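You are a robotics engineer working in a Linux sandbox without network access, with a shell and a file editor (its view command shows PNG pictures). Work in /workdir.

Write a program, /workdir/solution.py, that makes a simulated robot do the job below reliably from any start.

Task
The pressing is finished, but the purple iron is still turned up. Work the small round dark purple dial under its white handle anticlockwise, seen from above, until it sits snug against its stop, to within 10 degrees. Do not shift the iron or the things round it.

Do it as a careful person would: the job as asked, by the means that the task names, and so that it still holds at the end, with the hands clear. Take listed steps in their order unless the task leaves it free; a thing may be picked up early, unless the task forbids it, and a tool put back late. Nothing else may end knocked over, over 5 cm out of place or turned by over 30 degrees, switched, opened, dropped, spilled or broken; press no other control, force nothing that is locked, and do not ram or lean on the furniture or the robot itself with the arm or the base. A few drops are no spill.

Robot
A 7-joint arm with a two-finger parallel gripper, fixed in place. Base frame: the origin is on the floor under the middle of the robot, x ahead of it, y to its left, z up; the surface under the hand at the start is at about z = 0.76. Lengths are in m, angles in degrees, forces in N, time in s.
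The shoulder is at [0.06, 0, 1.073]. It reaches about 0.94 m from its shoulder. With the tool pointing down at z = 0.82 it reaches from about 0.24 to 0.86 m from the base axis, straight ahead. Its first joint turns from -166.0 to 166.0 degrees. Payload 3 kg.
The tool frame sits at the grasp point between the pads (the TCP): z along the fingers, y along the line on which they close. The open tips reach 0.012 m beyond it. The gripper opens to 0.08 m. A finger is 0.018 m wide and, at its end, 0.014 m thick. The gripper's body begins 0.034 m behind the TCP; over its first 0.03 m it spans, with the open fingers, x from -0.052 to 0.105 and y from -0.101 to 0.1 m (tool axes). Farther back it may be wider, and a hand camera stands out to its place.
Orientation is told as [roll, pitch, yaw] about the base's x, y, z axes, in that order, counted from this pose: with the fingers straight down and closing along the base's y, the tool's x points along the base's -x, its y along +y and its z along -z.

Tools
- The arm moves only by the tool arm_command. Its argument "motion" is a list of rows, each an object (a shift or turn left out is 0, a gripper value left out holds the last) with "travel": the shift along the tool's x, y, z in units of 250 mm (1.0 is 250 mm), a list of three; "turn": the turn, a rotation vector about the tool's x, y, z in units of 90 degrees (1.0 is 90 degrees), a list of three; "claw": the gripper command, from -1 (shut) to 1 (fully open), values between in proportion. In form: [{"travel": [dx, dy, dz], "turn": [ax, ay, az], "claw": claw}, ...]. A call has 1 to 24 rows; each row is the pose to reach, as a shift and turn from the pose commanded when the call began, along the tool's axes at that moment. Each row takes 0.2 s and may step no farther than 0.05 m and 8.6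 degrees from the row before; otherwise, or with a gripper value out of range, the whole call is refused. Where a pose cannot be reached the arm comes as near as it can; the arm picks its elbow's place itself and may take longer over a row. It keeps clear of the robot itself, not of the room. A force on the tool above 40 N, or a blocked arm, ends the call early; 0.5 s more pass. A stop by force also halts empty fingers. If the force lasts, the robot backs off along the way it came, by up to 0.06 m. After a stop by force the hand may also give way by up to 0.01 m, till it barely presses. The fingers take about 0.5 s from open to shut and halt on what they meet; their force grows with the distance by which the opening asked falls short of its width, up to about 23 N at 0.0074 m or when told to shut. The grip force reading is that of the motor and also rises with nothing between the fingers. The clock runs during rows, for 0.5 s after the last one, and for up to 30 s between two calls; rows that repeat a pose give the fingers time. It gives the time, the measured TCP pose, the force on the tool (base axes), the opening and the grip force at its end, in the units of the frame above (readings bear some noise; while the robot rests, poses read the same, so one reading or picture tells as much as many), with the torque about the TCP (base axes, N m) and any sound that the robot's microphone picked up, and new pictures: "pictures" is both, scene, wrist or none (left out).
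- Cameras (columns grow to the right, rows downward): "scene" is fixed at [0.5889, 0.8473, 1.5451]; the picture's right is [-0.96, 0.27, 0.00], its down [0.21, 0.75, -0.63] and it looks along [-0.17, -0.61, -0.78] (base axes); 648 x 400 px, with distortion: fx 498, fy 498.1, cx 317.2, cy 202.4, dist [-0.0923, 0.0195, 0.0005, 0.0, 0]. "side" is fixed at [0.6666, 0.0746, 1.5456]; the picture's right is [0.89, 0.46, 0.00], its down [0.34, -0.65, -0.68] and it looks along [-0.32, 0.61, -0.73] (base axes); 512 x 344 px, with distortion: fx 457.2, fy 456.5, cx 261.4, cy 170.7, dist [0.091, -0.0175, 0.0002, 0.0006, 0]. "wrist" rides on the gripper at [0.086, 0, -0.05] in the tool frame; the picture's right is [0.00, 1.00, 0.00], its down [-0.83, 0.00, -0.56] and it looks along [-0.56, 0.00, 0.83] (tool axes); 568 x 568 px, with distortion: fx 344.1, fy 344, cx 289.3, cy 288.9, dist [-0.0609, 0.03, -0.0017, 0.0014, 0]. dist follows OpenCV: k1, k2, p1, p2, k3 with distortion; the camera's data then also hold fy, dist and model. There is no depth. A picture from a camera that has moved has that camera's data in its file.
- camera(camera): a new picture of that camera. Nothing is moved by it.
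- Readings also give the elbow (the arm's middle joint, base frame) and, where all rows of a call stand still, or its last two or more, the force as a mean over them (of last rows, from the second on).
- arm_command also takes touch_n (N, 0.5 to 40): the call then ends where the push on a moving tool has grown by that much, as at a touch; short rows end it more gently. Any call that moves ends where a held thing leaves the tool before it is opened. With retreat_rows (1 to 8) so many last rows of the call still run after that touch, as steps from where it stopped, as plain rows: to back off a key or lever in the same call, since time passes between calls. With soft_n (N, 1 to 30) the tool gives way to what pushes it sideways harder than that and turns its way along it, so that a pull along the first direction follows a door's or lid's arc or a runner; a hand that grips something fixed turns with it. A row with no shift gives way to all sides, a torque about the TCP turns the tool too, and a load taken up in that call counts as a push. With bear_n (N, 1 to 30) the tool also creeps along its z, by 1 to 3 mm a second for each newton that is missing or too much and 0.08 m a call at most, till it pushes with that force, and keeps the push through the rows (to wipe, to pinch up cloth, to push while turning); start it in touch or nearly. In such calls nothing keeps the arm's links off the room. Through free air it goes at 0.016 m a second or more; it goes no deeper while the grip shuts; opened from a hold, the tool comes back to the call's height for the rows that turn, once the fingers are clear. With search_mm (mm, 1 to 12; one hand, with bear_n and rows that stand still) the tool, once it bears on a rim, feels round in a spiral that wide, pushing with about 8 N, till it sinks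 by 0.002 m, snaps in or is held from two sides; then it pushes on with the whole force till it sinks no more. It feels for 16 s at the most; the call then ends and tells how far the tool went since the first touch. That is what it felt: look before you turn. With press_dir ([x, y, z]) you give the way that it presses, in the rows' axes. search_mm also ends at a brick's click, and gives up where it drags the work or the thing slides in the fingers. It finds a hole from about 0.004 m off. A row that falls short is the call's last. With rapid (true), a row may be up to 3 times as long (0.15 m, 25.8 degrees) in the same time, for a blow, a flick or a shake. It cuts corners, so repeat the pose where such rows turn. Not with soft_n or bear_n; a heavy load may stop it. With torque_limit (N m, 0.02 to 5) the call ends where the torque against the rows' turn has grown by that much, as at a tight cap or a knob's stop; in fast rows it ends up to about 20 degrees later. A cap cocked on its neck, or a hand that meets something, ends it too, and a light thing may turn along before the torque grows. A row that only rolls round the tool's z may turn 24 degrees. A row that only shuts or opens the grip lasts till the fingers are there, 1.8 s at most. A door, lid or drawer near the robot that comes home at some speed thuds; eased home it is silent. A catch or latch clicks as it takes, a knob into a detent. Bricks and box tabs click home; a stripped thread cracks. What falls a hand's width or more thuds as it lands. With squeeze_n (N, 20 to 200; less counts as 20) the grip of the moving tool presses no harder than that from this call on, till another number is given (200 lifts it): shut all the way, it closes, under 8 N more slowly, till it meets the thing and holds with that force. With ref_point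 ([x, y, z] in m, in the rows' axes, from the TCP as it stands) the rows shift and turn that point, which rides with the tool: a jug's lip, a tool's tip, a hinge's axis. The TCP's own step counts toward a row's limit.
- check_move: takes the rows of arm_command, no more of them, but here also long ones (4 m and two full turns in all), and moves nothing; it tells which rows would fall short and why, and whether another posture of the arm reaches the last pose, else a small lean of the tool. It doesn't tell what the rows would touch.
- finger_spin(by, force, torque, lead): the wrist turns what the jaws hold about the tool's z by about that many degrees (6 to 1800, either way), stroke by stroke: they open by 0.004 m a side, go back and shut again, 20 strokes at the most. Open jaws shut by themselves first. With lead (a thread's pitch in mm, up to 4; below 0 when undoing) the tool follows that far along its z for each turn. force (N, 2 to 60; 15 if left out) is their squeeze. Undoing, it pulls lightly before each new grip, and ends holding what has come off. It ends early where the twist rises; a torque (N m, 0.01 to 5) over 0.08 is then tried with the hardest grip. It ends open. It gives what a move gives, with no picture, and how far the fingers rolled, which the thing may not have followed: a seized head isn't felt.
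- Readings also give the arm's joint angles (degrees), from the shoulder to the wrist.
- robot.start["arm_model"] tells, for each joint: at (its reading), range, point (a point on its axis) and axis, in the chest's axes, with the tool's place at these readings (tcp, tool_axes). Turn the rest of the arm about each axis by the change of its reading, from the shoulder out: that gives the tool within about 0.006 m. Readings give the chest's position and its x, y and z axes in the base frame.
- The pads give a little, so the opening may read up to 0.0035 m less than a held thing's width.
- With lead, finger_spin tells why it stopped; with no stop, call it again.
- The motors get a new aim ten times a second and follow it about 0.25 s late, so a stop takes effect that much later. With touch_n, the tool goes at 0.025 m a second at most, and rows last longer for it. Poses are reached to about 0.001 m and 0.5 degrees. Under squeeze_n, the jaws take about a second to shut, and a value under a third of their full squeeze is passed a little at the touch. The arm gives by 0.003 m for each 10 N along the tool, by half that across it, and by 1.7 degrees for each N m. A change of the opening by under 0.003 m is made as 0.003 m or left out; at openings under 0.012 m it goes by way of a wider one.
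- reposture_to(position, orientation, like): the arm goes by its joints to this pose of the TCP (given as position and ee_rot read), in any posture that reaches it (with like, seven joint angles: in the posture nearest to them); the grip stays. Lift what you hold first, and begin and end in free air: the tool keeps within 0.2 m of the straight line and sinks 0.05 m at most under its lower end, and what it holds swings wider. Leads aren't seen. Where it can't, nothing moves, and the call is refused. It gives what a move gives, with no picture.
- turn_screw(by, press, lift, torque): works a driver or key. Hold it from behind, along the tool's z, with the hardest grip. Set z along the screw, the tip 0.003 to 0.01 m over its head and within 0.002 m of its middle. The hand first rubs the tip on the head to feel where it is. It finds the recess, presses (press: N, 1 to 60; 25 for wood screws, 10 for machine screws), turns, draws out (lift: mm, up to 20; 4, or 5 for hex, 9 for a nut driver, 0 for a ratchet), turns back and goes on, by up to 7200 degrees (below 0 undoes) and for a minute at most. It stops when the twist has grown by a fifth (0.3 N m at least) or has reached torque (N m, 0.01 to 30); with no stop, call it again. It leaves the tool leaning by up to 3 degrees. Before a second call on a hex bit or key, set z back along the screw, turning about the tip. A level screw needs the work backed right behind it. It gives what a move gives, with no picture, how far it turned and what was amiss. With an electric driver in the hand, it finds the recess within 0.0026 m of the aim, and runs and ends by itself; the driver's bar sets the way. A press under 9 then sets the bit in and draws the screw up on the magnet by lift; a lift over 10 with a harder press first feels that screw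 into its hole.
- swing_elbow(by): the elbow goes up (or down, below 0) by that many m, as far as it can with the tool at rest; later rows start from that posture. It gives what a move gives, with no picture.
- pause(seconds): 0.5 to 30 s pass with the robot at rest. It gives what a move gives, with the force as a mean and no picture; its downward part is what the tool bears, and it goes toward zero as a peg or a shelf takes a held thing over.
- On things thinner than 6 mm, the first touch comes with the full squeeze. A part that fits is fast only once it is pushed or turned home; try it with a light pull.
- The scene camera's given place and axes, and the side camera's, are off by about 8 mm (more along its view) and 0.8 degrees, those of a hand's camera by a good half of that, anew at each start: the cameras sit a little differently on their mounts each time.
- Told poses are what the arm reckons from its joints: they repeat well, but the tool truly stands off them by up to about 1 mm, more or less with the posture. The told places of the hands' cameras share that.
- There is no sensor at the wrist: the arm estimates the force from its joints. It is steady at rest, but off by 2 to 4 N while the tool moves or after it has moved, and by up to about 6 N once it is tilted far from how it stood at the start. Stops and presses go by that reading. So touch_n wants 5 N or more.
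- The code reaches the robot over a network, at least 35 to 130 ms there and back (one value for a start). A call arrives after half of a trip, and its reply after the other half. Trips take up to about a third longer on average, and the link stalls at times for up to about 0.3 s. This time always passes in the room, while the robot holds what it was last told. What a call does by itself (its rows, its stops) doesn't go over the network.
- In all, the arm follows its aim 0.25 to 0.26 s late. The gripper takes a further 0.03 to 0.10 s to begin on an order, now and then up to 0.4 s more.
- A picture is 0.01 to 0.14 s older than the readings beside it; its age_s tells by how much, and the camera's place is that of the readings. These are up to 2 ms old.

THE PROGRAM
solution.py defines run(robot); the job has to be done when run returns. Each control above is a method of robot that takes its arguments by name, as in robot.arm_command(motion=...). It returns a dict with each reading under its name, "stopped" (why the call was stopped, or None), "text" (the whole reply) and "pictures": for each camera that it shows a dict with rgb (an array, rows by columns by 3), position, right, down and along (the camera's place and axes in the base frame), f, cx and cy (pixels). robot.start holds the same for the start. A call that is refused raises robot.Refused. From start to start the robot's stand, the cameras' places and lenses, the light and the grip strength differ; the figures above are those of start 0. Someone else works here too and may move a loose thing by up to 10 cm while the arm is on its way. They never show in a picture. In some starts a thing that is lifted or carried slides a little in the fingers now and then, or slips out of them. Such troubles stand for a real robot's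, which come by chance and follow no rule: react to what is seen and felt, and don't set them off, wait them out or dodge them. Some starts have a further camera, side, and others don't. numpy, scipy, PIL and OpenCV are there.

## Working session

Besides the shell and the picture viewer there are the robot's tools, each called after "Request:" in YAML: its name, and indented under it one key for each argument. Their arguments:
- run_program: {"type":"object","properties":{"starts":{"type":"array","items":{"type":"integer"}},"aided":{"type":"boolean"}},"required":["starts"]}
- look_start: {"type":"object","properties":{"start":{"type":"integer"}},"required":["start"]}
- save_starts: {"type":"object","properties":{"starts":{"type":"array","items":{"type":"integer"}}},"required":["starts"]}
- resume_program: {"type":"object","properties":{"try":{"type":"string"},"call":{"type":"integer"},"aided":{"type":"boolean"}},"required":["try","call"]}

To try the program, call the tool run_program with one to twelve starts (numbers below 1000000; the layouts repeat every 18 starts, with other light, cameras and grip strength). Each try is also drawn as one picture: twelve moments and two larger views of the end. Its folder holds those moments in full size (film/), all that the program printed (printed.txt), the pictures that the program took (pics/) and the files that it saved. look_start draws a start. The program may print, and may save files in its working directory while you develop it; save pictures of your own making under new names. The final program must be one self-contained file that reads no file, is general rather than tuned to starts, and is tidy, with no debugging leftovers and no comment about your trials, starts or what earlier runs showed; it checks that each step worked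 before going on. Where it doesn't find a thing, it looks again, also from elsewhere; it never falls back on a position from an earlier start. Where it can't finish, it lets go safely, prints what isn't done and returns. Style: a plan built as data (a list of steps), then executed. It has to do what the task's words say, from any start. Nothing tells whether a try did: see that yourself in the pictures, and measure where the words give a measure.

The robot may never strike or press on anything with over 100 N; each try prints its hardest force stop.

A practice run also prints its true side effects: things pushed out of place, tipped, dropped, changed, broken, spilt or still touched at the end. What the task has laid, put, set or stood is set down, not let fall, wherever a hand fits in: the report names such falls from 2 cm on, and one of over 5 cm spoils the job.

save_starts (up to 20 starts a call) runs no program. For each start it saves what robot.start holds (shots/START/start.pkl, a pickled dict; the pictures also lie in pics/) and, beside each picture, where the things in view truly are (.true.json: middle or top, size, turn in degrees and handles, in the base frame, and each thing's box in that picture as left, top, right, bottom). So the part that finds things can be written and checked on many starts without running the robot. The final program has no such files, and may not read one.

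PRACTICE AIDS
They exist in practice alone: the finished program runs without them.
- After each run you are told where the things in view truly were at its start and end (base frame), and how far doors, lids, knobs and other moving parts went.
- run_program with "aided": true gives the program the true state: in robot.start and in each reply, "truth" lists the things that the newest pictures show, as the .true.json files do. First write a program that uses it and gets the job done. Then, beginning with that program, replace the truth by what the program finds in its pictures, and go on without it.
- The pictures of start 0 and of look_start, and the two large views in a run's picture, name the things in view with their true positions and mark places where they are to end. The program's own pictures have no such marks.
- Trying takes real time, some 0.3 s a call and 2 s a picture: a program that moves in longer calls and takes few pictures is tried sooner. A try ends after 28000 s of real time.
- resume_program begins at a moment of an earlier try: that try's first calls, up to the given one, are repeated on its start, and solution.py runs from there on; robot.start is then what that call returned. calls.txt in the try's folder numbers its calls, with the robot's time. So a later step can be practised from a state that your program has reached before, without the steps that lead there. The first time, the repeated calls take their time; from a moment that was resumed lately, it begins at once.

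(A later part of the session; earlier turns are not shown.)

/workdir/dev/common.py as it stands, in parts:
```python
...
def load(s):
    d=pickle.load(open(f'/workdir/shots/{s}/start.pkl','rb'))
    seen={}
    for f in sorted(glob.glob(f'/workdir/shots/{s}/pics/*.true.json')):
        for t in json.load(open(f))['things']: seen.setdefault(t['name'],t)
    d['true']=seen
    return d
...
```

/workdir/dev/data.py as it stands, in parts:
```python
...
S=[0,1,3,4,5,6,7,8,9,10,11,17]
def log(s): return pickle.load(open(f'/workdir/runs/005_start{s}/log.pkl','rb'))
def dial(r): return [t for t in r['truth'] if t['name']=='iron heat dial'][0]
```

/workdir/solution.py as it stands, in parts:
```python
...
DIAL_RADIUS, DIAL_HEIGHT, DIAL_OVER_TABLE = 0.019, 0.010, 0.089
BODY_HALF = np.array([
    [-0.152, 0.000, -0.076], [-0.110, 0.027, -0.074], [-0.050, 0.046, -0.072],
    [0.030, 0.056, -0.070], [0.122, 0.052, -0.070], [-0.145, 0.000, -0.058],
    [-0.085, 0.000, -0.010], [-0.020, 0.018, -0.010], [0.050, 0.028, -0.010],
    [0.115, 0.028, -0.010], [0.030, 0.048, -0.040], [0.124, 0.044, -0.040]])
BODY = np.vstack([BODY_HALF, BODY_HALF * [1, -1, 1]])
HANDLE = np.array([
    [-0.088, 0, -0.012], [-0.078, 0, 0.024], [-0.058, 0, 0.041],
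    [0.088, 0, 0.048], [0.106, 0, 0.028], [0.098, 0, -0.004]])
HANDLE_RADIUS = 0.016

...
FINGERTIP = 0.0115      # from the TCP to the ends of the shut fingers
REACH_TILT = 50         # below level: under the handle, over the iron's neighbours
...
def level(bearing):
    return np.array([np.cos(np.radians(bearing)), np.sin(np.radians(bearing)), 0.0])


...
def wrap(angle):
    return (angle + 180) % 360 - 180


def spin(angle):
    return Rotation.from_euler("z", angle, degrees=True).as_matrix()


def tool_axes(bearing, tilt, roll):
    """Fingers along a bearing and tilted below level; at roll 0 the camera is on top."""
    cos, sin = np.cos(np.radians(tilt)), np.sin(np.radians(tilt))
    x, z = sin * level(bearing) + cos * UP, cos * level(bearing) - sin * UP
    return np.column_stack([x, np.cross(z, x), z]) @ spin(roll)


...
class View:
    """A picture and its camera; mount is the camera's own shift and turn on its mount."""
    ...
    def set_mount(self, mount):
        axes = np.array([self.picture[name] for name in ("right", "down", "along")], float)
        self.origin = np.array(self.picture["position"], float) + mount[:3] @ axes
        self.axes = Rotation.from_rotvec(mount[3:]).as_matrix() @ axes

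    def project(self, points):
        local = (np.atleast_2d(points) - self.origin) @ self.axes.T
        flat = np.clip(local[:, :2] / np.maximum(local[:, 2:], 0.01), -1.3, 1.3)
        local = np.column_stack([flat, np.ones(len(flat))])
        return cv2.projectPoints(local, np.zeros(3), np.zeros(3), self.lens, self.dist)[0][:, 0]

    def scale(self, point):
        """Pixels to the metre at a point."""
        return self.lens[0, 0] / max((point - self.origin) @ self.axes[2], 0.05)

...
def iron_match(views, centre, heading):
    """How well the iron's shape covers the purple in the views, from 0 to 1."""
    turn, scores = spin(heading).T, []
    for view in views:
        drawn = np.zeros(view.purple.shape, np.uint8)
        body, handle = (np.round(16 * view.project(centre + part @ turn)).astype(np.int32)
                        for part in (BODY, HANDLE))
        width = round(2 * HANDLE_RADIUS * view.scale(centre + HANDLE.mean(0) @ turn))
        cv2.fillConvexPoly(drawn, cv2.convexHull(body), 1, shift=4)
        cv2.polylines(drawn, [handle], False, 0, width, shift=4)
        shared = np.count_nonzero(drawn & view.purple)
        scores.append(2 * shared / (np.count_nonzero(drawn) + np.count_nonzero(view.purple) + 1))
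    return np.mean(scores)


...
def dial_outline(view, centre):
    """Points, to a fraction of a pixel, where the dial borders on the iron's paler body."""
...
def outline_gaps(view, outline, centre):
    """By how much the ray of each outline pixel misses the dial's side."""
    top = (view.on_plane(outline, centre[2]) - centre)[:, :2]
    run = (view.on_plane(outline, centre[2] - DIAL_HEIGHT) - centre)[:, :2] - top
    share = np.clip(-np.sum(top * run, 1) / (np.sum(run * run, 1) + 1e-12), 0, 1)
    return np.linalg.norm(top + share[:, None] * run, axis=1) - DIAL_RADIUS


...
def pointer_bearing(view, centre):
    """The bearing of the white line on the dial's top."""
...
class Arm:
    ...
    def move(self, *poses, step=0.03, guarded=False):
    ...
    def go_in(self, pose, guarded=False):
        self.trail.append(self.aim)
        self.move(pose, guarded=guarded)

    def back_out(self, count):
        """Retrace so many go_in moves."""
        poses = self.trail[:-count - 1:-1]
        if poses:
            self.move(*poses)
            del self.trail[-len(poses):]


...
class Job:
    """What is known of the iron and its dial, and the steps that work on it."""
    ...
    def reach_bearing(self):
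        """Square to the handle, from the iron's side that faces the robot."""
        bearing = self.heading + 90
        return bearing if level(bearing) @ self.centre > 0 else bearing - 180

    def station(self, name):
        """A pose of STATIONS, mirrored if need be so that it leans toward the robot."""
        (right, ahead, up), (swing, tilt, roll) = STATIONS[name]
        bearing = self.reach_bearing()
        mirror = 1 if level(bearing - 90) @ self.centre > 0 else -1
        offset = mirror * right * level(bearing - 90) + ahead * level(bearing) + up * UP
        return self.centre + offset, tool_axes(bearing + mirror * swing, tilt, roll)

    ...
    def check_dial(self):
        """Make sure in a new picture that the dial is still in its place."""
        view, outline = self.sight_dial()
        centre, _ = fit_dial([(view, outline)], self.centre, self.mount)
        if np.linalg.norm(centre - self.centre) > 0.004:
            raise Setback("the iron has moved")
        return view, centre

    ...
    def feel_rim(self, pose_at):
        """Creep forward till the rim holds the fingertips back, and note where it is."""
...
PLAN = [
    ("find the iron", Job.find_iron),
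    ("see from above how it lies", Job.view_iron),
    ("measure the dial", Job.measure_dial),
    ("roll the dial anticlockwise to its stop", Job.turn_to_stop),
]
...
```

```bash
cd /workdir && cp solution.py dev/sol_v1.py && cat dev/data.py dev/common.py dev/test1.py dev/fitdims.py; cat shots/0/pics/*wrist*.true.json | head -60
```

```text
from common import *
import os
S=[0,1,3,4,5,6,7,8,9,10,11,17]
def log(s): return pickle.load(open(f'/workdir/runs/005_start{s}/log.pkl','rb'))
def dial(r): return [t for t in r['truth'] if t['name']=='iron heat dial'][0]
import pickle,json,glob,numpy as np,cv2
def load(s):
    d=pickle.load(open(f'/workdir/shots/{s}/start.pkl','rb'))
    seen={}
    for f in sorted(glob.glob(f'/workdir/shots/{s}/pics/*.true.json')):
        for t in json.load(open(f))['things']: seen.setdefault(t['name'],t)
    d['true']=seen
    return d
def K(p): return np.array([[p['f'],0,p['cx']],[0,p.get('fy',p['f']),p['cy']],[0,0,1.]])
def Rc(p): return np.array([p['right'],p['down'],p['along']],float)
def proj(p,X):
    X=np.atleast_2d(X); c=(X-np.array(p['position']))@Rc(p).T
    return cv2.projectPoints(c,np.zeros(3),np.zeros(3),K(p),np.array(p.get('dist',[0]*5),float))[0].reshape(-1,2)
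def ray(p,uv):
    uv=np.atleast_2d(np.array(uv,float))
    n=cv2.undistortPoints(uv.reshape(-1,1,2),K(p),np.array(p.get('dist',[0]*5),float)).reshape(-1,2)
    d=np.c_[n,np.ones(len(n))]@Rc(p)
    return d/np.linalg.norm(d,axis=1,keepdims=True)
def tri(obs):
    A=np.zeros((3,3));b=np.zeros(3)
    for o,d in obs:
        M=np.eye(3)-np.outer(d,d);A+=M;b+=M@o
    X=np.linalg.solve(A,b)
    return X,[round(float(np.linalg.norm(np.cross(X-o,d))),4) for o,d in obs]
def loadpic(base):
    p=json.load(open(base+'.json')); p['rgb']=cv2.imread(base+'.png')[...,::-1].copy(); return p
import sys,time; sys.path.insert(0,'/workdir')
from data import *
import solution as so
print('coarse')
for s in range(18):
    d=load(s);D=np.array(d['true']['iron heat dial']['centre']); o=[]
    for cams in (['scene','wrist','side'],['scene','wrist'],['scene'],['wrist']):
        c=so.spot_iron([so.View(d['pictures'][k]) for k in cams]); o.append(None if c is None else np.round((c-D)[:2]*1000).tolist())
    print(s,o)
for s in S:
    L=log(s);D=np.array(dial(L[0][1])['centre'])+[0,0,.005]
    V=[so.View(r['pictures']['wrist']) for _,r in L]
    t=time.process_time()
    c,h,m=so.fit_iron([V[1]],so.spot_iron([V[1]]),range(0,360,45))
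    t1=time.process_time()-t
    sg=[(V[k],so.dial_outline(V[k],c)) for k in (2,3)]
    c2,mt=so.fit_dial(sg,c)
    c3,h3,m3=so.fit_iron([V[2],V[3]],c2,[h])
    ax=so.tool_axes(90,50,0)
    print(s,'iron',np.round((c-D)[:2]*1000),round(h,1),round(m,2),'t%.1f'%t1,'| dial(tool ax)',np.round((c2-D)@ax*1000,1),'z',round((c2-D)[2]*1000,1),'mount',np.round(mt*1000),'| iron',np.round((c3-c2)[:2]*1000),round(h3,1),round(m3,2))
    o=[]
    for k in (3,4,5,6,7):
        V[k].set_mount(mt); c4,_=so.fit_dial([(V[k],so.dial_outline(V[k],c2))],c2,mt)
        o.append((np.round((c4-c2)[:2]*1000,1).tolist(), None if k==4 else round(float(so.pointer_bearing(V[k],c4)-(180-dial(L[k][1])['now'])),1)))
    print('     ',o)
import sys; sys.path.insert(0,'/workdir')
from data import *
import solution as so
from scipy.optimize import least_squares
data=[]
for s in S:
    L=log(s);D=np.array(dial(L[0][1])['centre'])+[0,0,.005]
    V=[so.View(L[k][1]['pictures']['wrist']) for k in (2,3,4)]
    data.append((D,[(v,so.dial_outline(v,D)) for v in V]))
sp=np.array([.004,.004,.006,.008,.008,.008])
def f(x):
    so.DIAL_RADIUS,so.DIAL_HEIGHT=x[0]/1000,x[1]/1000; out=[]
    for i,(D,sg) in enumerate(data):
        m=x[3+6*i:9+6*i]
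        for v,o in sg:
            v.set_mount(m*sp); g=so.outline_gaps(v,o,D+[0,0,x[2]/1000]); out.append(np.arcsinh(g/.0004)*np.sqrt(12/len(g)))
        out.append(m)
    return np.concatenate(out)
r=least_squares(f,np.r_[19,10,0,np.zeros(72)])
print(r.x[:3],r.cost); print(np.round(r.x[3:].reshape(-1,6)*sp*1000,1))
pickle.dump(r.x[3:].reshape(-1,6)*sp,open('mounts.pkl','wb'))
f(r.x)
for D,sg in data: print([ (len(o),round(1000*np.median(np.abs(so.outline_gaps(v,o,D+[0,0,r.x[2]/1000]))),2)) for v,o in sg],end='')
{"time_s": 0.0, "things": [{"name": "iron heat dial", "centre": [0.565, 0.53, 0.844], "handles": [[0.565, 0.53, 0.845]], "moves": "turns", "axis": [0.0, 0.0, -1.0], "pivot": [0.565, 0.53, 0.839], "now": 120.0, "shut_open": [0.0, 270.0], "box": [375, 320, 397, 348]}, {"name": "spray bottle trigger", "centre": [0.248, 0.453, 0.935], "handles": [[0.241, 0.453, 0.93]], "moves": "turns", "axis": [0.0, -1.0, 0.0], "pivot": [0.252, 0.453, 0.958], "now": -0.0, "shut_open": [0.0, 20.0]}, {"name": "spray bottle", "centre": [0.285, 0.453, 0.87], "size": [0.111, 0.058, 0.22], "yaw": 0.0, "tilt": 0, "foot_top_z": [0.76, 0.98], "box": [311, -6, 446, 151]}, {"name": "hand vacuum power button", "centre": [0.594, 0.368, 0.912], "handles": [[0.594, 0.368, 0.914]], "moves": "slides", "axis": [0.02, 0.0, -1.0], "now": -0.0, "shut_open": [0.0, 0.002], "box": [252, 388, 267, 402]}, {"name": "hand vacuum", "centre": [0.514, 0.368, 0.836], "size": [0.381, 0.104, 0.154], "yaw": 0.0, "tilt": 1, "foot_top_z": [0.756, 0.916], "handles": [[0.637, 0.368, 0.898]], "box": [220, 108, 303, 433]}, {"name": "brown gift box lid", "centre": [0.275, 0.57, 0.79], "size": [0.154, 0.134, 0.014], "yaw": -90.0, "tilt": 0, "foot_top_z": [0.783, 0.797], "box": [414, -9, 587, 134]}, {"name": "ink pad lid",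 "centre": [0.223, 0.368, 0.762], "handles": [[0.261, 0.368, 0.766]], "moves": "turns", "axis": [0.0, 1.0, 0.0], "pivot": [0.186, 0.368, 0.768], "now": 180.0, "shut_open": [0.0, 180.0], "box": [188, -6, 313, 36]}, {"name": "rubber stamp", "centre": [0.155, 0.46, 0.799], "size": [0.062, 0.032, 0.078], "yaw": -10.0, "tilt": 0, "foot_top_z": [0.76, 0.838], "handles": [[0.155, 0.46, 0.821]]}, {"name": "brown gift box", "centre": [0.275, 0.57, 0.777], "size": [0.15, 0.13, 0.035], "yaw": -90.0, "tilt": 0, "foot_top_z": [0.76, 0.795]}, {"name": "iron", "centre": [0.55, 0.53, 0.841], "size": [0.28, 0.115, 0.151], "yaw": 0.0, "tilt": 0, "foot_top_z": [0.765, 0.916], "handles": [[0.56, 0.53, 0.894]], "box": [334, 190, 434, 421]}, {"name": "ink pad", "centre": [0.149, 0.368, 0.766], "size": [0.11, 0.072, 0.012], "yaw": -90.0, "tilt": 0, "foot_top_z": [0.76, 0.772]}, {"name": "silicone iron rest", "centre": [0.55, 0.53, 0.762], "size": [0.14, 0.3, 0.005], "yaw": -90.0, "tilt": 0, "foot_top_z": [0.76, 0.765], "box": [324, 180, 458, 363]}]}
```

Request:
run_program:
  starts: [0]

```text
start 0: the program ran to its end; ended at 95 s after 59 calls; force stops 0; side effects: none; picture: runs/006_start0/film.png
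truly, at the start (base frame, m): iron heat dial middle [0.565, 0.53, 0.844], turned to 120.0 degrees (shut 0.0, open 270.0); spray bottle trigger middle [0.248, 0.453, 0.935], turned to -0.0 degrees (shut 0.0, open 20.0); spray bottle middle [0.285, 0.453, 0.87], turned 0.0 degrees; hand vacuum power button middle [0.594, 0.368, 0.912], slid to -0.0 (shut 0.0, open 0.002); hand vacuum middle [0.514, 0.368, 0.836], turned 0.0 degrees; brown gift box lid middle [0.275, 0.57, 0.79], turned -90.0 degrees; ink pad lid middle [0.223, 0.368, 0.762], turned to 180.0 degrees (shut 0.0, open 180.0); rubber stamp middle [0.155, 0.46, 0.799], turned -10.0 degrees; brown gift box middle [0.275, 0.57, 0.777], turned -90.0 degrees; iron middle [0.55, 0.53, 0.841], turned 0.0 degrees; ink pad middle [0.149, 0.368, 0.766], turned -90.0 degrees; silicone iron rest middle [0.55, 0.53, 0.762], turned -90.0 degrees
truly, at the end (base frame, m): iron heat dial middle [0.566, 0.532, 0.844], turned to 0.0 degrees (shut 0.0, open 270.0); hand vacuum power button middle [0.594, 0.368, 0.912], slid to -0.0 (shut 0.0, open 0.002); spray bottle trigger middle [0.248, 0.453, 0.935], turned to -0.0 degrees (shut 0.0, open 20.0); hand vacuum middle [0.514, 0.368, 0.836], turned 0.0 degrees; spray bottle middle [0.285, 0.453, 0.87], turned 0.0 degrees; iron middle [0.552, 0.531, 0.841], turned 0.0 degrees; silicone iron rest middle [0.551, 0.531, 0.762], turned -90.0 degrees; brown gift box lid middle [0.275, 0.57, 0.79], turned -90.0 degrees; brown gift box middle [0.275, 0.57, 0.777], turned -90.0 degrees; ink pad lid middle [0.223, 0.368, 0.762], turned to 180.0 degrees (shut 0.0, open 180.0)
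truly, parts that move: iron heat dial turns from 0 (shut) to 270 (open) degrees: 120 at the start, -0 to 120 on the way, 0 at the end; spray bottle trigger turns from 0 (shut) to 20 (open) degrees: -0 at the start, -0 to -0 on the way, -0 at the end; hand vacuum power button slides from 0 (shut) to 2 (open) mm: -0 at the start, -0 to -0 on the way, -0 at the end; ink pad lid turns from 0 (shut) to 180 (open) degrees: 180 at the start, 180 to 180 on the way, 180 at the end; desk lamp switch slides from 0 (shut) to 2 (open) mm: -0 at the start, -0 to -0 on the way, -0 at the end
The dial is against its stop, 110 degrees anticlockwise.
```

View /workdir/runs/006_start0/film.png

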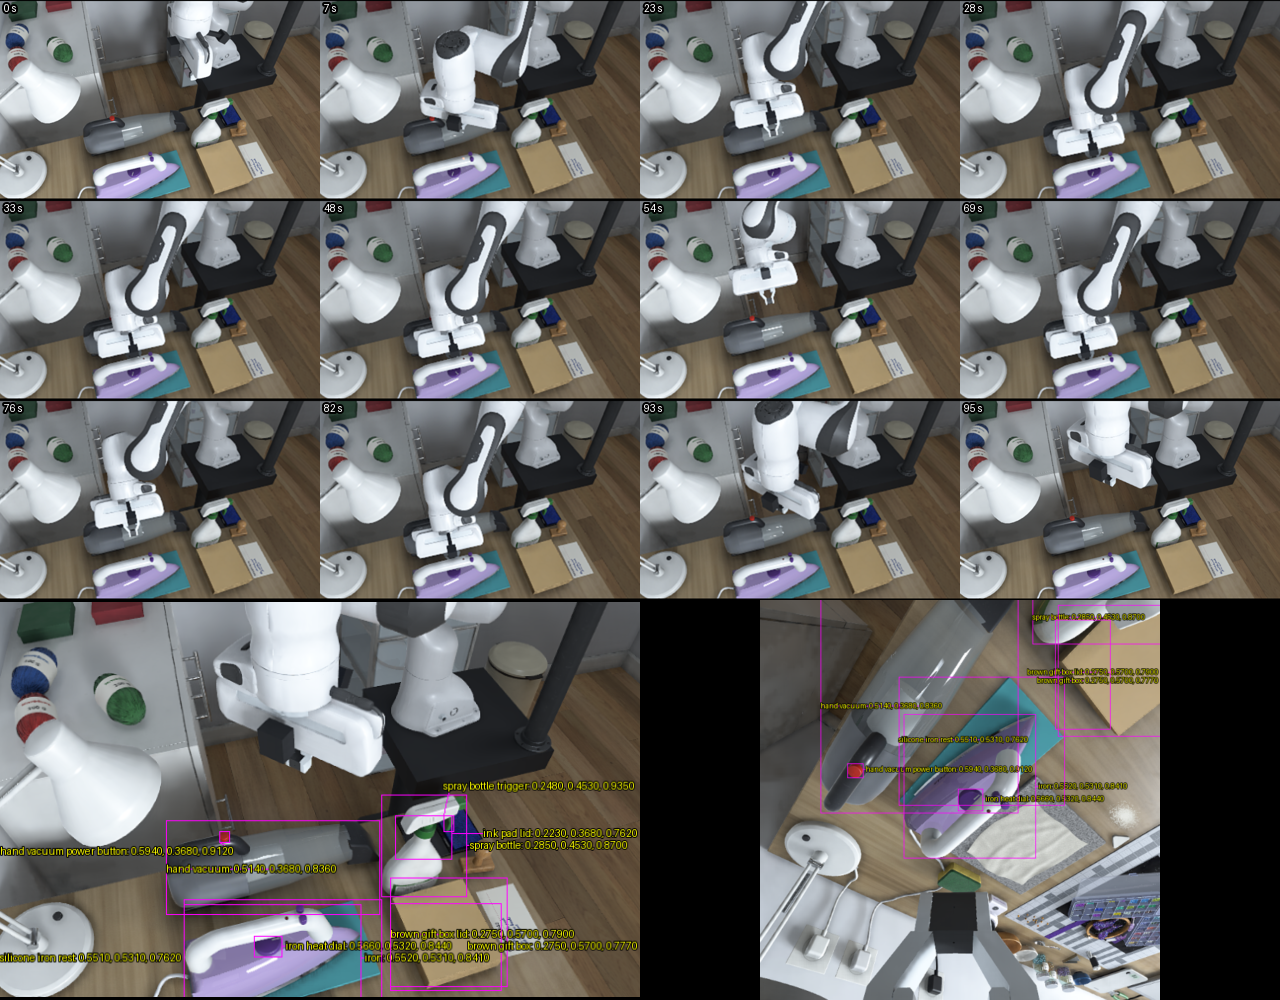

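```bash
cd /workdir && cat runs/006_start0/calls.txt | cut -c1-200; ls runs/006_start0 runs/006_start0/pics | head -120
```

```text
1 2.0 s arm_command
2 2.0 s camera
3 3.8 s arm_command
4 7.0 s arm_command
5 7.0 s camera
6 8.2 s arm_command
7 10.6 s arm_command
8 14.2 s arm_command
9 17.7 s arm_command
10 17.7 s camera
11 18.0 s camera
12 22.6 s arm_command
13 22.6 s camera
14 26.6 s arm_command
15 27.3 s arm_command
16 28.1 s arm_command
17 28.9 s arm_command
18 29.6 s arm_command
19 30.4 s arm_command
20 31.1 s arm_command
21 31.9 s arm_command
22 32.6 s arm_command
23 33.4 s arm_command
24 35.5 s arm_command
25 37.7 s arm_command
26 37.8 s camera
27 42.4 s arm_command
28 42.4 s camera
29 46.6 s arm_command
30 47.4 s arm_command
31 48.1 s arm_command
32 48.9 s arm_command
33 49.6 s arm_command
34 51.8 s arm_command
35 54.1 s arm_command
36 54.1 s camera
37 58.9 s arm_command
38 58.9 s camera
39 63.0 s arm_command
40 63.8 s arm_command
41 64.6 s arm_command
42 65.3 s arm_command
43 66.1 s arm_command
44 66.8 s arm_command
45 69.0 s arm_command
46 71.3 s arm_command
47 71.3 s camera
48 76.0 s arm_command
49 76.0 s camera
50 80.2 s arm_command
51 80.9 s arm_command
52 81.7 s arm_command
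53 82.5 s arm_command
54 83.2 s arm_command
55 85.0 s arm_command
56 87.1 s arm_command
57 87.2 s camera
58 92.6 s arm_command
59 94.5 s arm_command
runs/006_start0:
calls.txt
film
film.png
pics
printed.txt
solution.py

runs/006_start0/pics:
000_scene.json
000_scene.png
000_side.json
000_side.png
000_wrist.json
000_wrist.png
002_wrist.json
002_wrist.png
006_wrist.json
006_wrist.png
012_wrist.json
012_wrist.png
013_wrist.json
013_wrist.png
016_wrist.json
016_wrist.png
031_wrist.json
031_wrist.png
034_wrist.json
034_wrist.png
044_wrist.json
044_wrist.png
046_wrist.json
046_wrist.png
057_wrist.json
057_wrist.png
060_wrist.json
060_wrist.png
070_wrist.json
070_wrist.png
```

```bash
cd /workdir/dev && cat > fitdims2.py <<'E'
import sys; sys.path.insert(0,'/workdir')
from data import *
import solution as so
from scipy.optimize import least_squares
data=[]
for s in S:
    L=log(s);D=np.array(dial(L[0][1])['centre'])+[0,0,.005]
    V=[so.View(L[k][1]['pictures']['wrist']) for k in (2,3,4)]
    data.append((D,[(v,so.dial_outline(v,D)) for v in V]))
sp=np.array([.004,.004,.006,.008,.008,.008])
for top in (0,-.001,-.002):
  def f(x):
    so.DIAL_RADIUS,so.DIAL_HEIGHT=x[0]/1000,x[1]/1000; out=[]
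    for i,(D,sg) in enumerate(data):
        m=x[2+6*i:8+6*i]
        for v,o in sg:
            v.set_mount(m*sp); g=so.outline_gaps(v,o,D+[0,0,top]); out.append(np.arcsinh(g/.0004)*np.sqrt(12/len(g)))
        out.append(m)
    return np.concatenate(out)
  r=least_squares(f,np.r_[19,10,np.zeros(72)])
  M=r.x[2:].reshape(-1,6)*sp
  print(top,r.x[:2],r.cost,'mean',np.round(M.mean(0)*1000,1),'sd',np.round(M.std(0)*1000,1))
  if top==0: pickle.dump(M,open('mounts.pkl','wb'))
E
python fitdims2.py
cat > ov.py <<'E'
import sys; sys.path.insert(0,'/workdir')
from data import *
import solution as so
M=pickle.load(open('mounts.pkl','rb'))
ims=[]
for i,s in enumerate(S[:2]):
    L=log(s);D=np.array(dial(L[0][1])['centre'])+[0,0,.005]
    for k in (1,2,3):
        v=so.View(L[k][1]['pictures']['wrist']); v.set_mount(M[i])
        im=v.rgb.astype(np.uint8)[...,::-1].copy()
        cs=cv2.findContours(v.purple.astype(np.uint8),cv2.RETR_LIST,cv2.CHAIN_APPROX_NONE)[0]
        cv2.drawContours(im,cs,-1,(0,255,0),1)
        b=v.project(D+so.BODY).astype(np.int32); cv2.polylines(im,[cv2.convexHull(b)],True,(0,0,255),1)
        cv2.polylines(im,[v.project(D+so.HANDLE).astype(np.int32)],False,(0,255,255),1)
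        ims.append(im)
cv2.imwrite('/workdir/viz/ov.png',np.vstack([np.hstack(ims[:3]),np.hstack(ims[3:])]))
E
python ov.py
```

```text
0 [20.51226575  6.30998348] 217.73170243221168 mean [ 0.4 -1.4 -3.4  4.6 -6.  17.5] sd [1.4 3.2 7.3 5.5 6.3 9. ]
-0.001 [20.40500651  6.17460362] 205.066759021388 mean [ 0.4 -1.5 -1.1  4.3 -6.  14.7] sd [1.4 3.2 7.3 5.5 6.3 9. ]
-0.002 [20.29720728  6.04013447] 195.82095420959638 mean [ 0.5 -1.6  1.1  4.  -6.1 12. ] sd [1.3 3.2 7.3 5.5 6.3 9.1]
```

View /workdir/viz/ov.png

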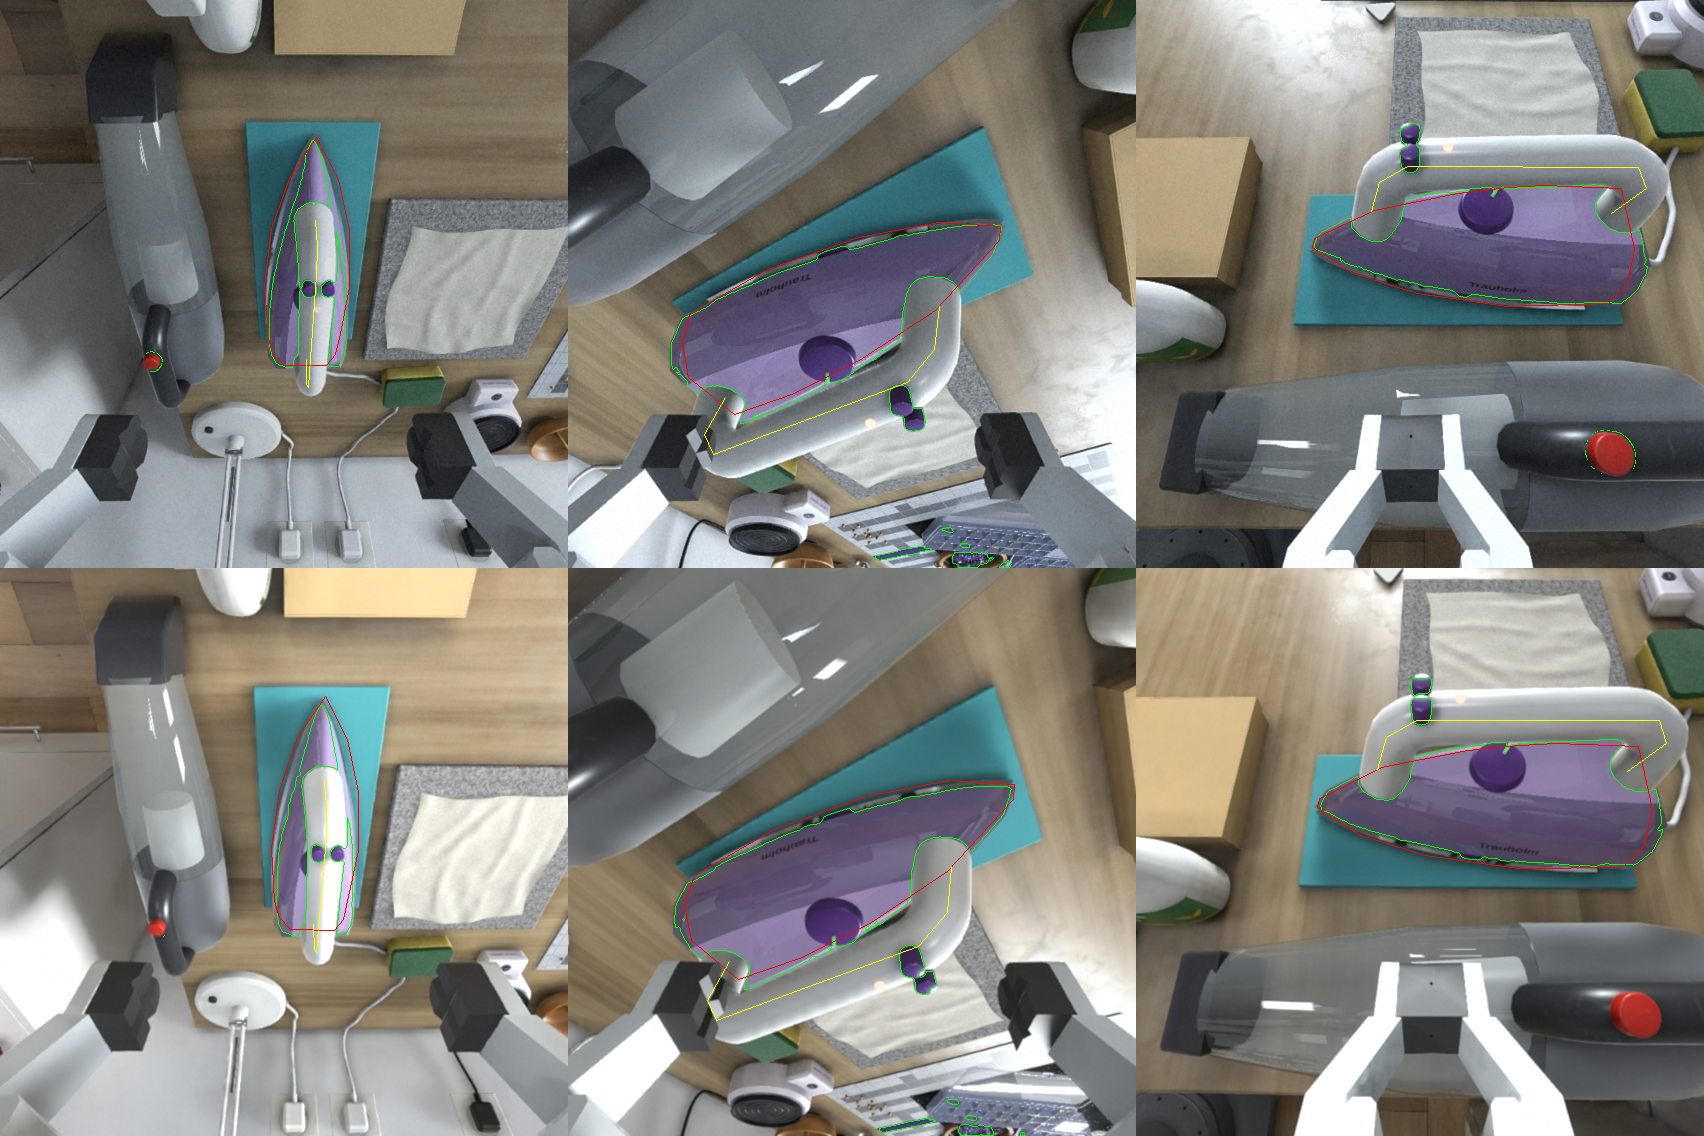

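```bash
cd /workdir/dev && cat > fitshape.py <<'E'
import sys; sys.path.insert(0,'/workdir')
from data import *
import solution as so
from scipy.optimize import minimize
data=[]
for s in S:
    L=log(s);D=np.array(dial(L[0][1])['centre'])+[0,0,.005]
    V=[so.View(L[k][1]['pictures']['wrist']) for k in (1,2,3,4)]
    for v in V:   # keep only purple near the iron
        box=v.project(D+np.array([[x,y,z] for x in(-.17,.15) for y in(-.07,.07) for z in(-.09,.0)])).astype(np.int32)
        v.purple&=cv2.fillConvexPoly(np.zeros(v.purple.shape,np.uint8),cv2.convexHull(box),1)>0
    data.append((D,V))
B=np.vstack([so.BODY_HALF]).copy(); H=so.HANDLE.copy()
def setp(B,H):
    so.BODY=np.vstack([B,B*[1,-1,1]]); so.HANDLE=H
def score(): return np.mean([so.iron_match(V,D,0) for D,V in data])
sp=np.array([.004,.004,.006,.008,.008,.008])
M=np.zeros((12,6))
for it in range(3):
    setp(B,H); best=score()
    for st in ((.004,.002) if it==0 else (.002,.001)):
      for rep in range(4):
        ch=0
        for A in (B,H):
            for idx in np.ndindex(A.shape):
                if idx[1]==1 and (A is H or idx[0] in (0,5,6)): continue
                for d in (st,-st):
                    moved=False
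                    while True:
                        A[idx]+=d; setp(B,H); sc=score()
                        if sc>best+2e-5: best=sc; ch+=1; moved=True
                        else: A[idx]-=d; break
                    if moved: break
        if not ch: break
    setp(B,H); print(it,best,flush=True)
    for i,(D,V) in enumerate(data):
        def f(m):
            for v in V: v.set_mount(m*sp)
            return -so.iron_match(V,D,0)+0.0006*np.sum(m*m)
        r=minimize(f,M[i],method='Nelder-Mead',options=dict(initial_simplex=M[i]+np.vstack([np.zeros(6),np.eye(6)*.7]),maxfev=400,xatol=.03,fatol=1e-4))
        M[i]=r.x; f(r.x)
    print('mount mean',np.round(M.mean(0)*sp*1000,1),'sd',np.round(M.std(0)*sp*1000,1),score(),flush=True)
print(np.round(B,3).tolist()); print(np.round(H,3).tolist())
pickle.dump((B,H,M*sp),open('shape.pkl','wb'))
E
time python fitshape.py
```

```text
0 0.890414630262235
mount mean [ 0.9 -0.5 -0.7  1.9  0.3  1.8] sd [2.1 2.9 4.7 2.2 3.9 3.1] 0.9331259493256151
1 0.9339350717814687
mount mean [ 1.3 -0.9 -0.5  3.1  1.2  1.7] sd [1.9 2.9 4.9 2.6 3.7 3. ] 0.9350501451922705
2 0.9353861082374744
mount mean [ 1.6 -1.1  0.4  3.7  1.6  2. ] sd [1.8 2.9 5.1 2.3 3.8 3.1] 0.9363701652434147
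[[-0.154, 0.0, -0.079], [-0.053, 0.027, -0.094], [0.014, 0.046, -0.079], [0.126, 0.055, -0.073], [0.124, 0.054, -0.07], [-0.143, 0.0, -0.052], [-0.097, 0.0, -0.01], [-0.026, 0.018, -0.006], [0.046, 0.036, -0.01], [0.121, 0.038, -0.014], [0.066, 0.048, -0.042], [0.129, 0.05, -0.04]]
[[-0.087, 0.0, -0.02], [-0.068, 0.0, 0.028], [-0.046, 0.0, 0.039], [0.09, 0.0, 0.048], [0.122, 0.0, 0.032], [0.105, 0.0, -0.004]]
real	0m24.655s
user	0m24.465s
sys	0m0.360s
```

```bash
cd /workdir/dev && python - <<'E'
import re
t=open('fitshape.py').read()
t=t.replace("B=np.vstack([so.BODY_HALF]).copy(); H=so.HANDLE.copy()",
"""B=np.array([[-.154,0,-.074],[-.110,.022,-.074],[-.05,.040,-.074],[.03,.052,-.074],[.124,.054,-.074],
[-.143,0,-.052],[.05,.048,-.045],[.129,.05,-.045],[-.095,0,-.01],[-.026,.02,-.01],[.046,.034,-.01],[.121,.036,-.01]]); H=so.HANDLE.copy()""")
t=t.replace("if idx[1]==1 and (A is H or idx[0] in (0,5,6)): continue","if (idx[1]==1 and (A is H or idx[0] in (0,5,8))) or (A is B and idx[1]==2) or (A is B and idx[1]==0 and idx[0] in (1,2,3,6,9,10)): continue")
t=t.replace("for it in range(3)","for it in range(2)")
open('fitshape.py','w').write(t)
E
python fitshape.py
```

```text
0 0.8870641287431319
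mount mean [ 1.1 -0.4  0.1  1.2 -0.5  1. ] sd [2.  2.6 4.7 2.3 3.6 3.3] 0.9272995400126497
1 0.9322818209062298
mount mean [ 1.6 -0.7 -0.   2.4  0.8  1.5] sd [1.8 2.6 5.3 2.4 3.8 2.8] 0.934288512776058
[[-0.152, 0.0, -0.074], [-0.11, 0.014, -0.074], [-0.05, 0.03, -0.074], [0.03, 0.049, -0.074], [0.13, 0.054, -0.074], [-0.143, 0.0, -0.052], [0.05, 0.047, -0.045], [0.131, 0.052, -0.045], [-0.097, 0.0, -0.01], [-0.026, 0.022, -0.01], [0.046, 0.036, -0.01], [0.118, 0.036, -0.01]]
[[-0.087, 0.0, -0.02], [-0.062, 0.0, 0.036], [-0.108, 0.0, 0.037], [0.082, 0.0, 0.048], [0.096, 0.0, 0.028], [0.105, 0.0, -0.004]]
```

```bash
cd /workdir && python - <<'E'
t=open('solution.py').read()
a=t.index("BODY_HALF = np.array([");b=t.index("HANDLE_RADIUS =")
t=t[:a]+'''BODY_HALF = np.array([
    [-0.153, 0.000, -0.074], [-0.050, 0.034, -0.074], [0.030, 0.049, -0.074],
    [0.129, 0.054, -0.074], [-0.143, 0.000, -0.052], [0.050, 0.047, -0.045],
    [0.130, 0.051, -0.045], [-0.097, 0.000, -0.010], [-0.026, 0.022, -0.010],
    [0.046, 0.036, -0.010], [0.119, 0.036, -0.010]])
BODY = np.vstack([BODY_HALF, BODY_HALF * [1, -1, 1]])
HANDLE = np.array([
    [-0.087, 0, -0.018], [-0.074, 0, 0.024], [-0.052, 0, 0.041],
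    [0.090, 0, 0.048], [0.112, 0, 0.028], [0.104, 0, -0.004]])
'''+t[b:]
open('solution.py','w').write(t)
E
cd dev && cat > ov.py <<'E'
import sys; sys.path.insert(0,'/workdir')
from data import *
import solution as so
M=pickle.load(open('shape.pkl','rb'))[2]
ims=[]
for i,s in enumerate(S[:2]):
    L=log(s);D=np.array(dial(L[0][1])['centre'])+[0,0,.005]
    for k in (1,2,3):
        v=so.View(L[k][1]['pictures']['wrist']); v.set_mount(M[i])
        im=v.rgb.astype(np.uint8)[...,::-1].copy()
        drawn=np.zeros(v.purple.shape,np.uint8)
        b=v.project(D+so.BODY).astype(np.int32); cv2.fillConvexPoly(drawn,cv2.convexHull(b),1)
        h=np.zeros_like(drawn); cv2.polylines(h,[v.project(D+so.HANDLE).astype(np.int32)],False,1,round(2*so.HANDLE_RADIUS*v.scale(D+so.HANDLE.mean(0))))
        cv2.drawContours(im,cv2.findContours(drawn,cv2.RETR_LIST,cv2.CHAIN_APPROX_NONE)[0],-1,(0,0,255),1)
        cv2.drawContours(im,cv2.findContours(h,cv2.RETR_LIST,cv2.CHAIN_APPROX_NONE)[0],-1,(0,200,0),1)
        ims.append(im)
cv2.imwrite('/workdir/viz/ov.png',np.vstack([np.hstack(ims[:3]),np.hstack(ims[3:])]))
E
python ov.py; python test1.py | sed -n '20,$p' | grep iron
```

```text
0 iron [ 4. -6.] -0.2 0.87 t0.2 | dial(tool ax) [-0.7  1.4 -0.4] z -0.1 mount [ 5. -5. -3.  1. -2.  1.] | iron [-0. -0.] 0.5 0.95
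1 iron [1. 2.] 0.4 0.87 t0.2 | dial(tool ax) [-0.   2.5 -0.5] z 0.4 mount [-1.  1.  2.  5.  3.  1.] | iron [-0. -1.] 0.4 0.95
3 iron [4. 1.] 0.4 0.88 t0.3 | dial(tool ax) [-0.6  1.7 -0.2] z -0.2 mount [ 1. -3. -2.  2.  2.  2.] | iron [-1. -0.] 0.2 0.95
4 iron [ 2. -2.] -0.2 0.87 t0.2 | dial(tool ax) [-1.8  1.7 -0.6] z -0.7 mount [ 1. -0. -3.  3.  0.  1.] | iron [-0.  1.] 0.0 0.95
5 iron [-5.  2.] 0.1 0.84 t0.3 | dial(tool ax) [-0.4 -0.6  0.5] z -0.6 mount [-1.  0. -2.  5.  2.  2.] | iron [-1. -0.] 0.6 0.95
6 iron [-2. -1.] -0.1 0.88 t0.2 | dial(tool ax) [ 0.6  0.6 -0.4] z 0.7 mount [ 2. -2.  1.  5.  1.  1.] | iron [-0. -1.] 0.4 0.95
7 iron [ 1. -7.] 0.0 0.85 t0.2 | dial(tool ax) [-1.1 -1.2 -0.5] z -0.3 mount [ 6. -1. -3.  3. -4.  2.] | iron [1. 0.] 0.9 0.95
8 iron [ 2. -4.] -0.2 0.87 t0.2 | dial(tool ax) [-1.1  0.3  0.1] z -0.8 mount [ 2. -2. -4.  1. -1.  1.] | iron [-1. -0.] 0.2 0.95
9 iron [ 4. -1.] 0.4 0.86 t0.2 | dial(tool ax) [-2.4 -0.9 -1.9] z -0.1 mount [ 0. -5. -2.  2.  2.  2.] | iron [-0.  0.] 0.7 0.95
10 iron [-4.  1.] 0.4 0.85 t0.3 | dial(tool ax) [ 0.8  2.1 -1.6] z 1.8 mount [2. 0. 6. 2. 0. 1.] | iron [0. 1.] 0.4 0.95
11 iron [-5. -0.] 0.2 0.87 t0.2 | dial(tool ax) [ 0.6  1.9 -0.6] z 0.8 mount [ 3.  2.  3.  5. -1.  1.] | iron [-1.  0.] 0.2 0.95
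17 iron [-5.  0.] 0.4 0.87 t0.3 | dial(tool ax) [ 0.2  1.  -0.9] z 0.8 mount [2. 0. 3. 6. 1. 1.] | iron [-1. -1.] 0.0 0.95
```

View /workdir/viz/ov.png

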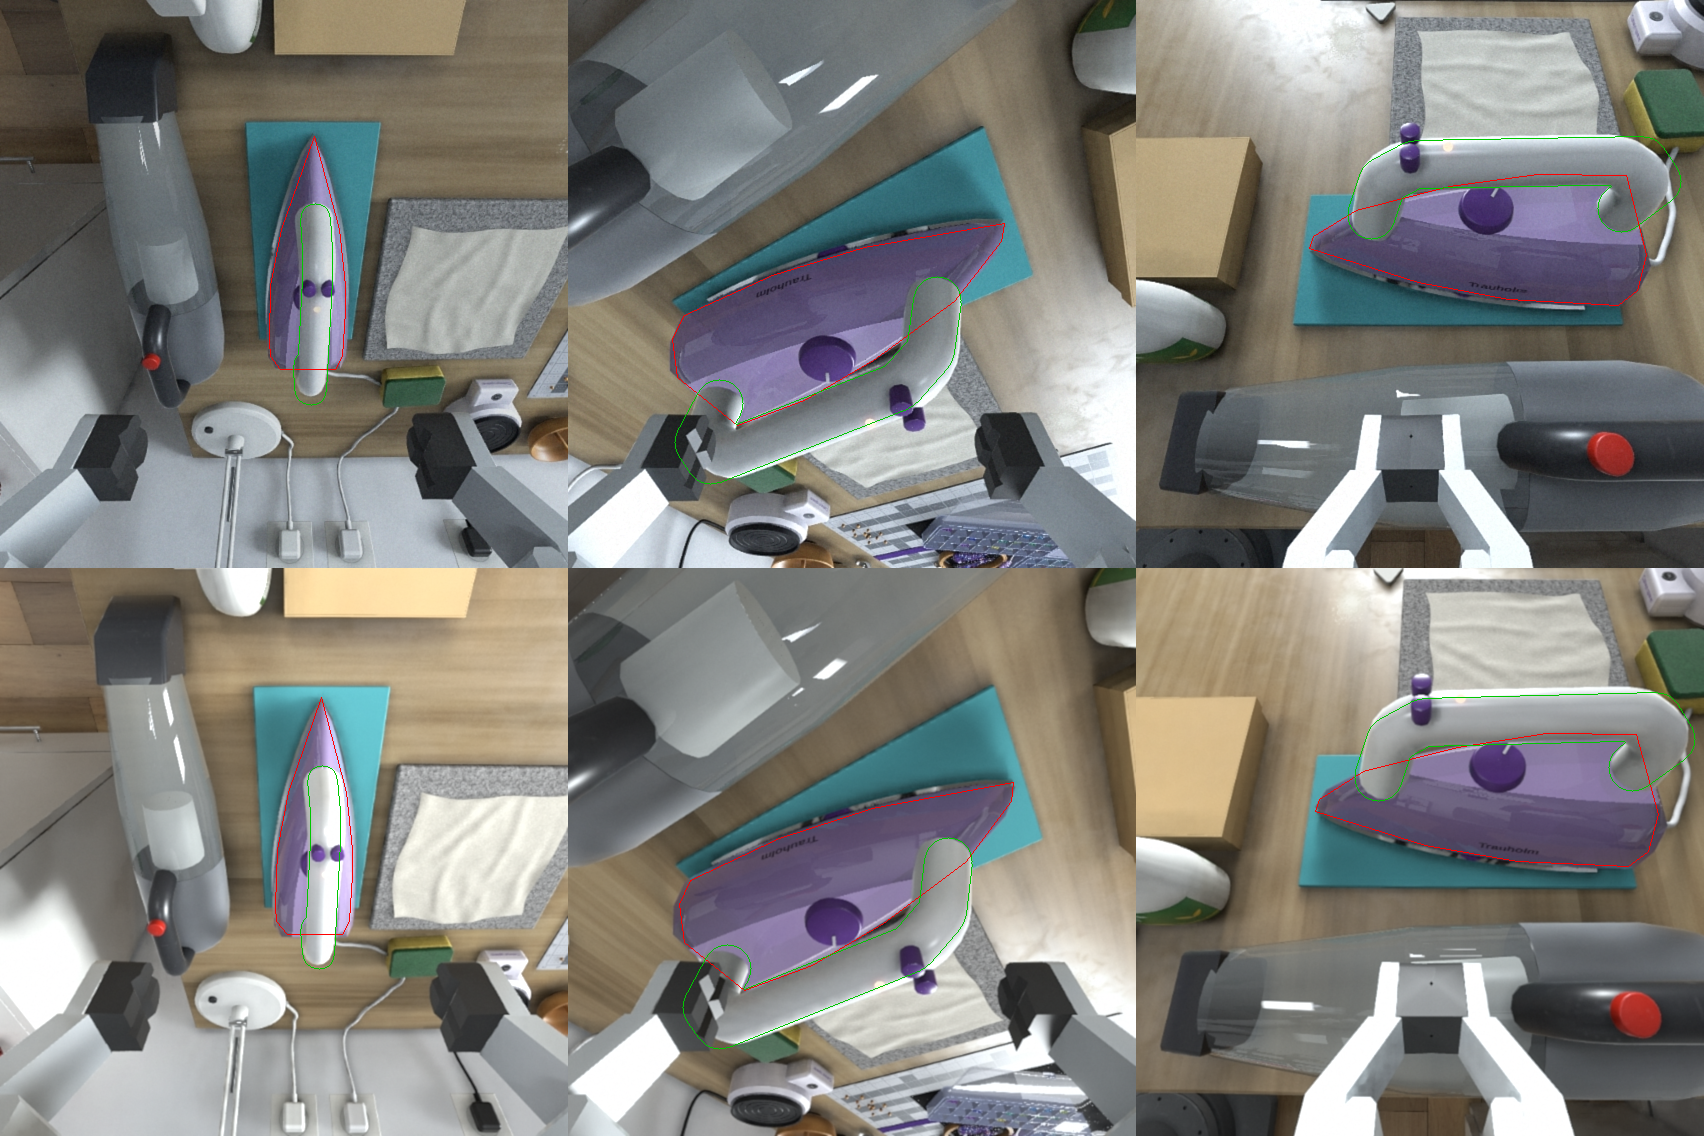

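```bash
cd /workdir && python - <<'E'
t=open('solution.py').read()
t=t.replace('''    turn, scores = spin(heading).T, []''','''    turn, scores = spin(heading).T, []''')
open('dev/sol_v2.py','w').write(t)
patch='''

OFFS=[(-6,0),(6,0),(-4,4),(4,-4),(-8,0),(8,0)]
_md=Job.measure_dial
def md(self):
    _md(self)
    import os
    n=len(os.listdir('/workdir/dev/cnt')) if os.path.isdir('/workdir/dev/cnt') else None
    key=int(np.asarray(self.arm.robot.start['pictures']['scene']['position'])[0]*1e4+.5)
    off=OFFS[KEYS.get(key,0)]
    D=np.array([t for t in self.arm.robot.start['truth'] if t['name']=='iron heat dial'][0]['centre'])+[0,0,.005]
    ax=tool_axes(90,50,0)
    print('err',np.round((self.centre-D)@ax*1000,1),'off',off)
    self.true=D; self.off=D+ax@[off[0]/1000,off[1]/1000,0]-self.centre
_rr=Job.roll_rim
def rr(self,stroke):
    axes = tool_axes(self.reach_bearing(), REACH_TILT, 0)
    rim = self.centre+self.off - DIAL_RADIUS * level(self.reach_bearing())
    def pose_at(depth, along=-stroke.length / 2):
        return rim + axes @ [0, along, depth - FINGERTIP], axes
    self.arm.go_in(self.station("gate"), guarded=True)
    self.feel_rim(pose_at)
    depth, end = self.rim_offset + stroke.press, stroke.length / 2
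    self.arm.move(pose_at(depth), pose_at(depth, end), pose_at(depth - 0.006, end + 0.002), step=0.004)
    self.arm.back_out(2)
    before, self.pointer = self.pointer, pointer_bearing(*self.check_dial())
    r=self.arm.robot.camera(camera='wrist')
    d=[t for t in r['truth'] if t['name']=='iron heat dial'][0]
    print(stroke.length,'rim',round(self.rim_offset*1000,1),'turn',wrap(self.pointer - before),'now',d['now'],d['centre'])
    return wrap(self.pointer - before)
Job.roll_rim=rr
PLAN[2]=('measure',md)
MAX_ATTEMPTS=1
'''
import pickle,numpy as np
keys={}
for i,s in enumerate([0,1,2,3,4,5]):
    d=pickle.load(open(f'shots/{s}/start.pkl','rb')); keys[int(np.asarray(d['pictures']['scene']['position'])[0]*1e4+.5)]=i
print(keys)
open('solution.py','w').write(t+patch+f'KEYS={keys}\n')
E
```

```text
{5889: 0, 8833: 1, 4128: 2, 7453: 3, 4475: 4, 6135: 5}
```

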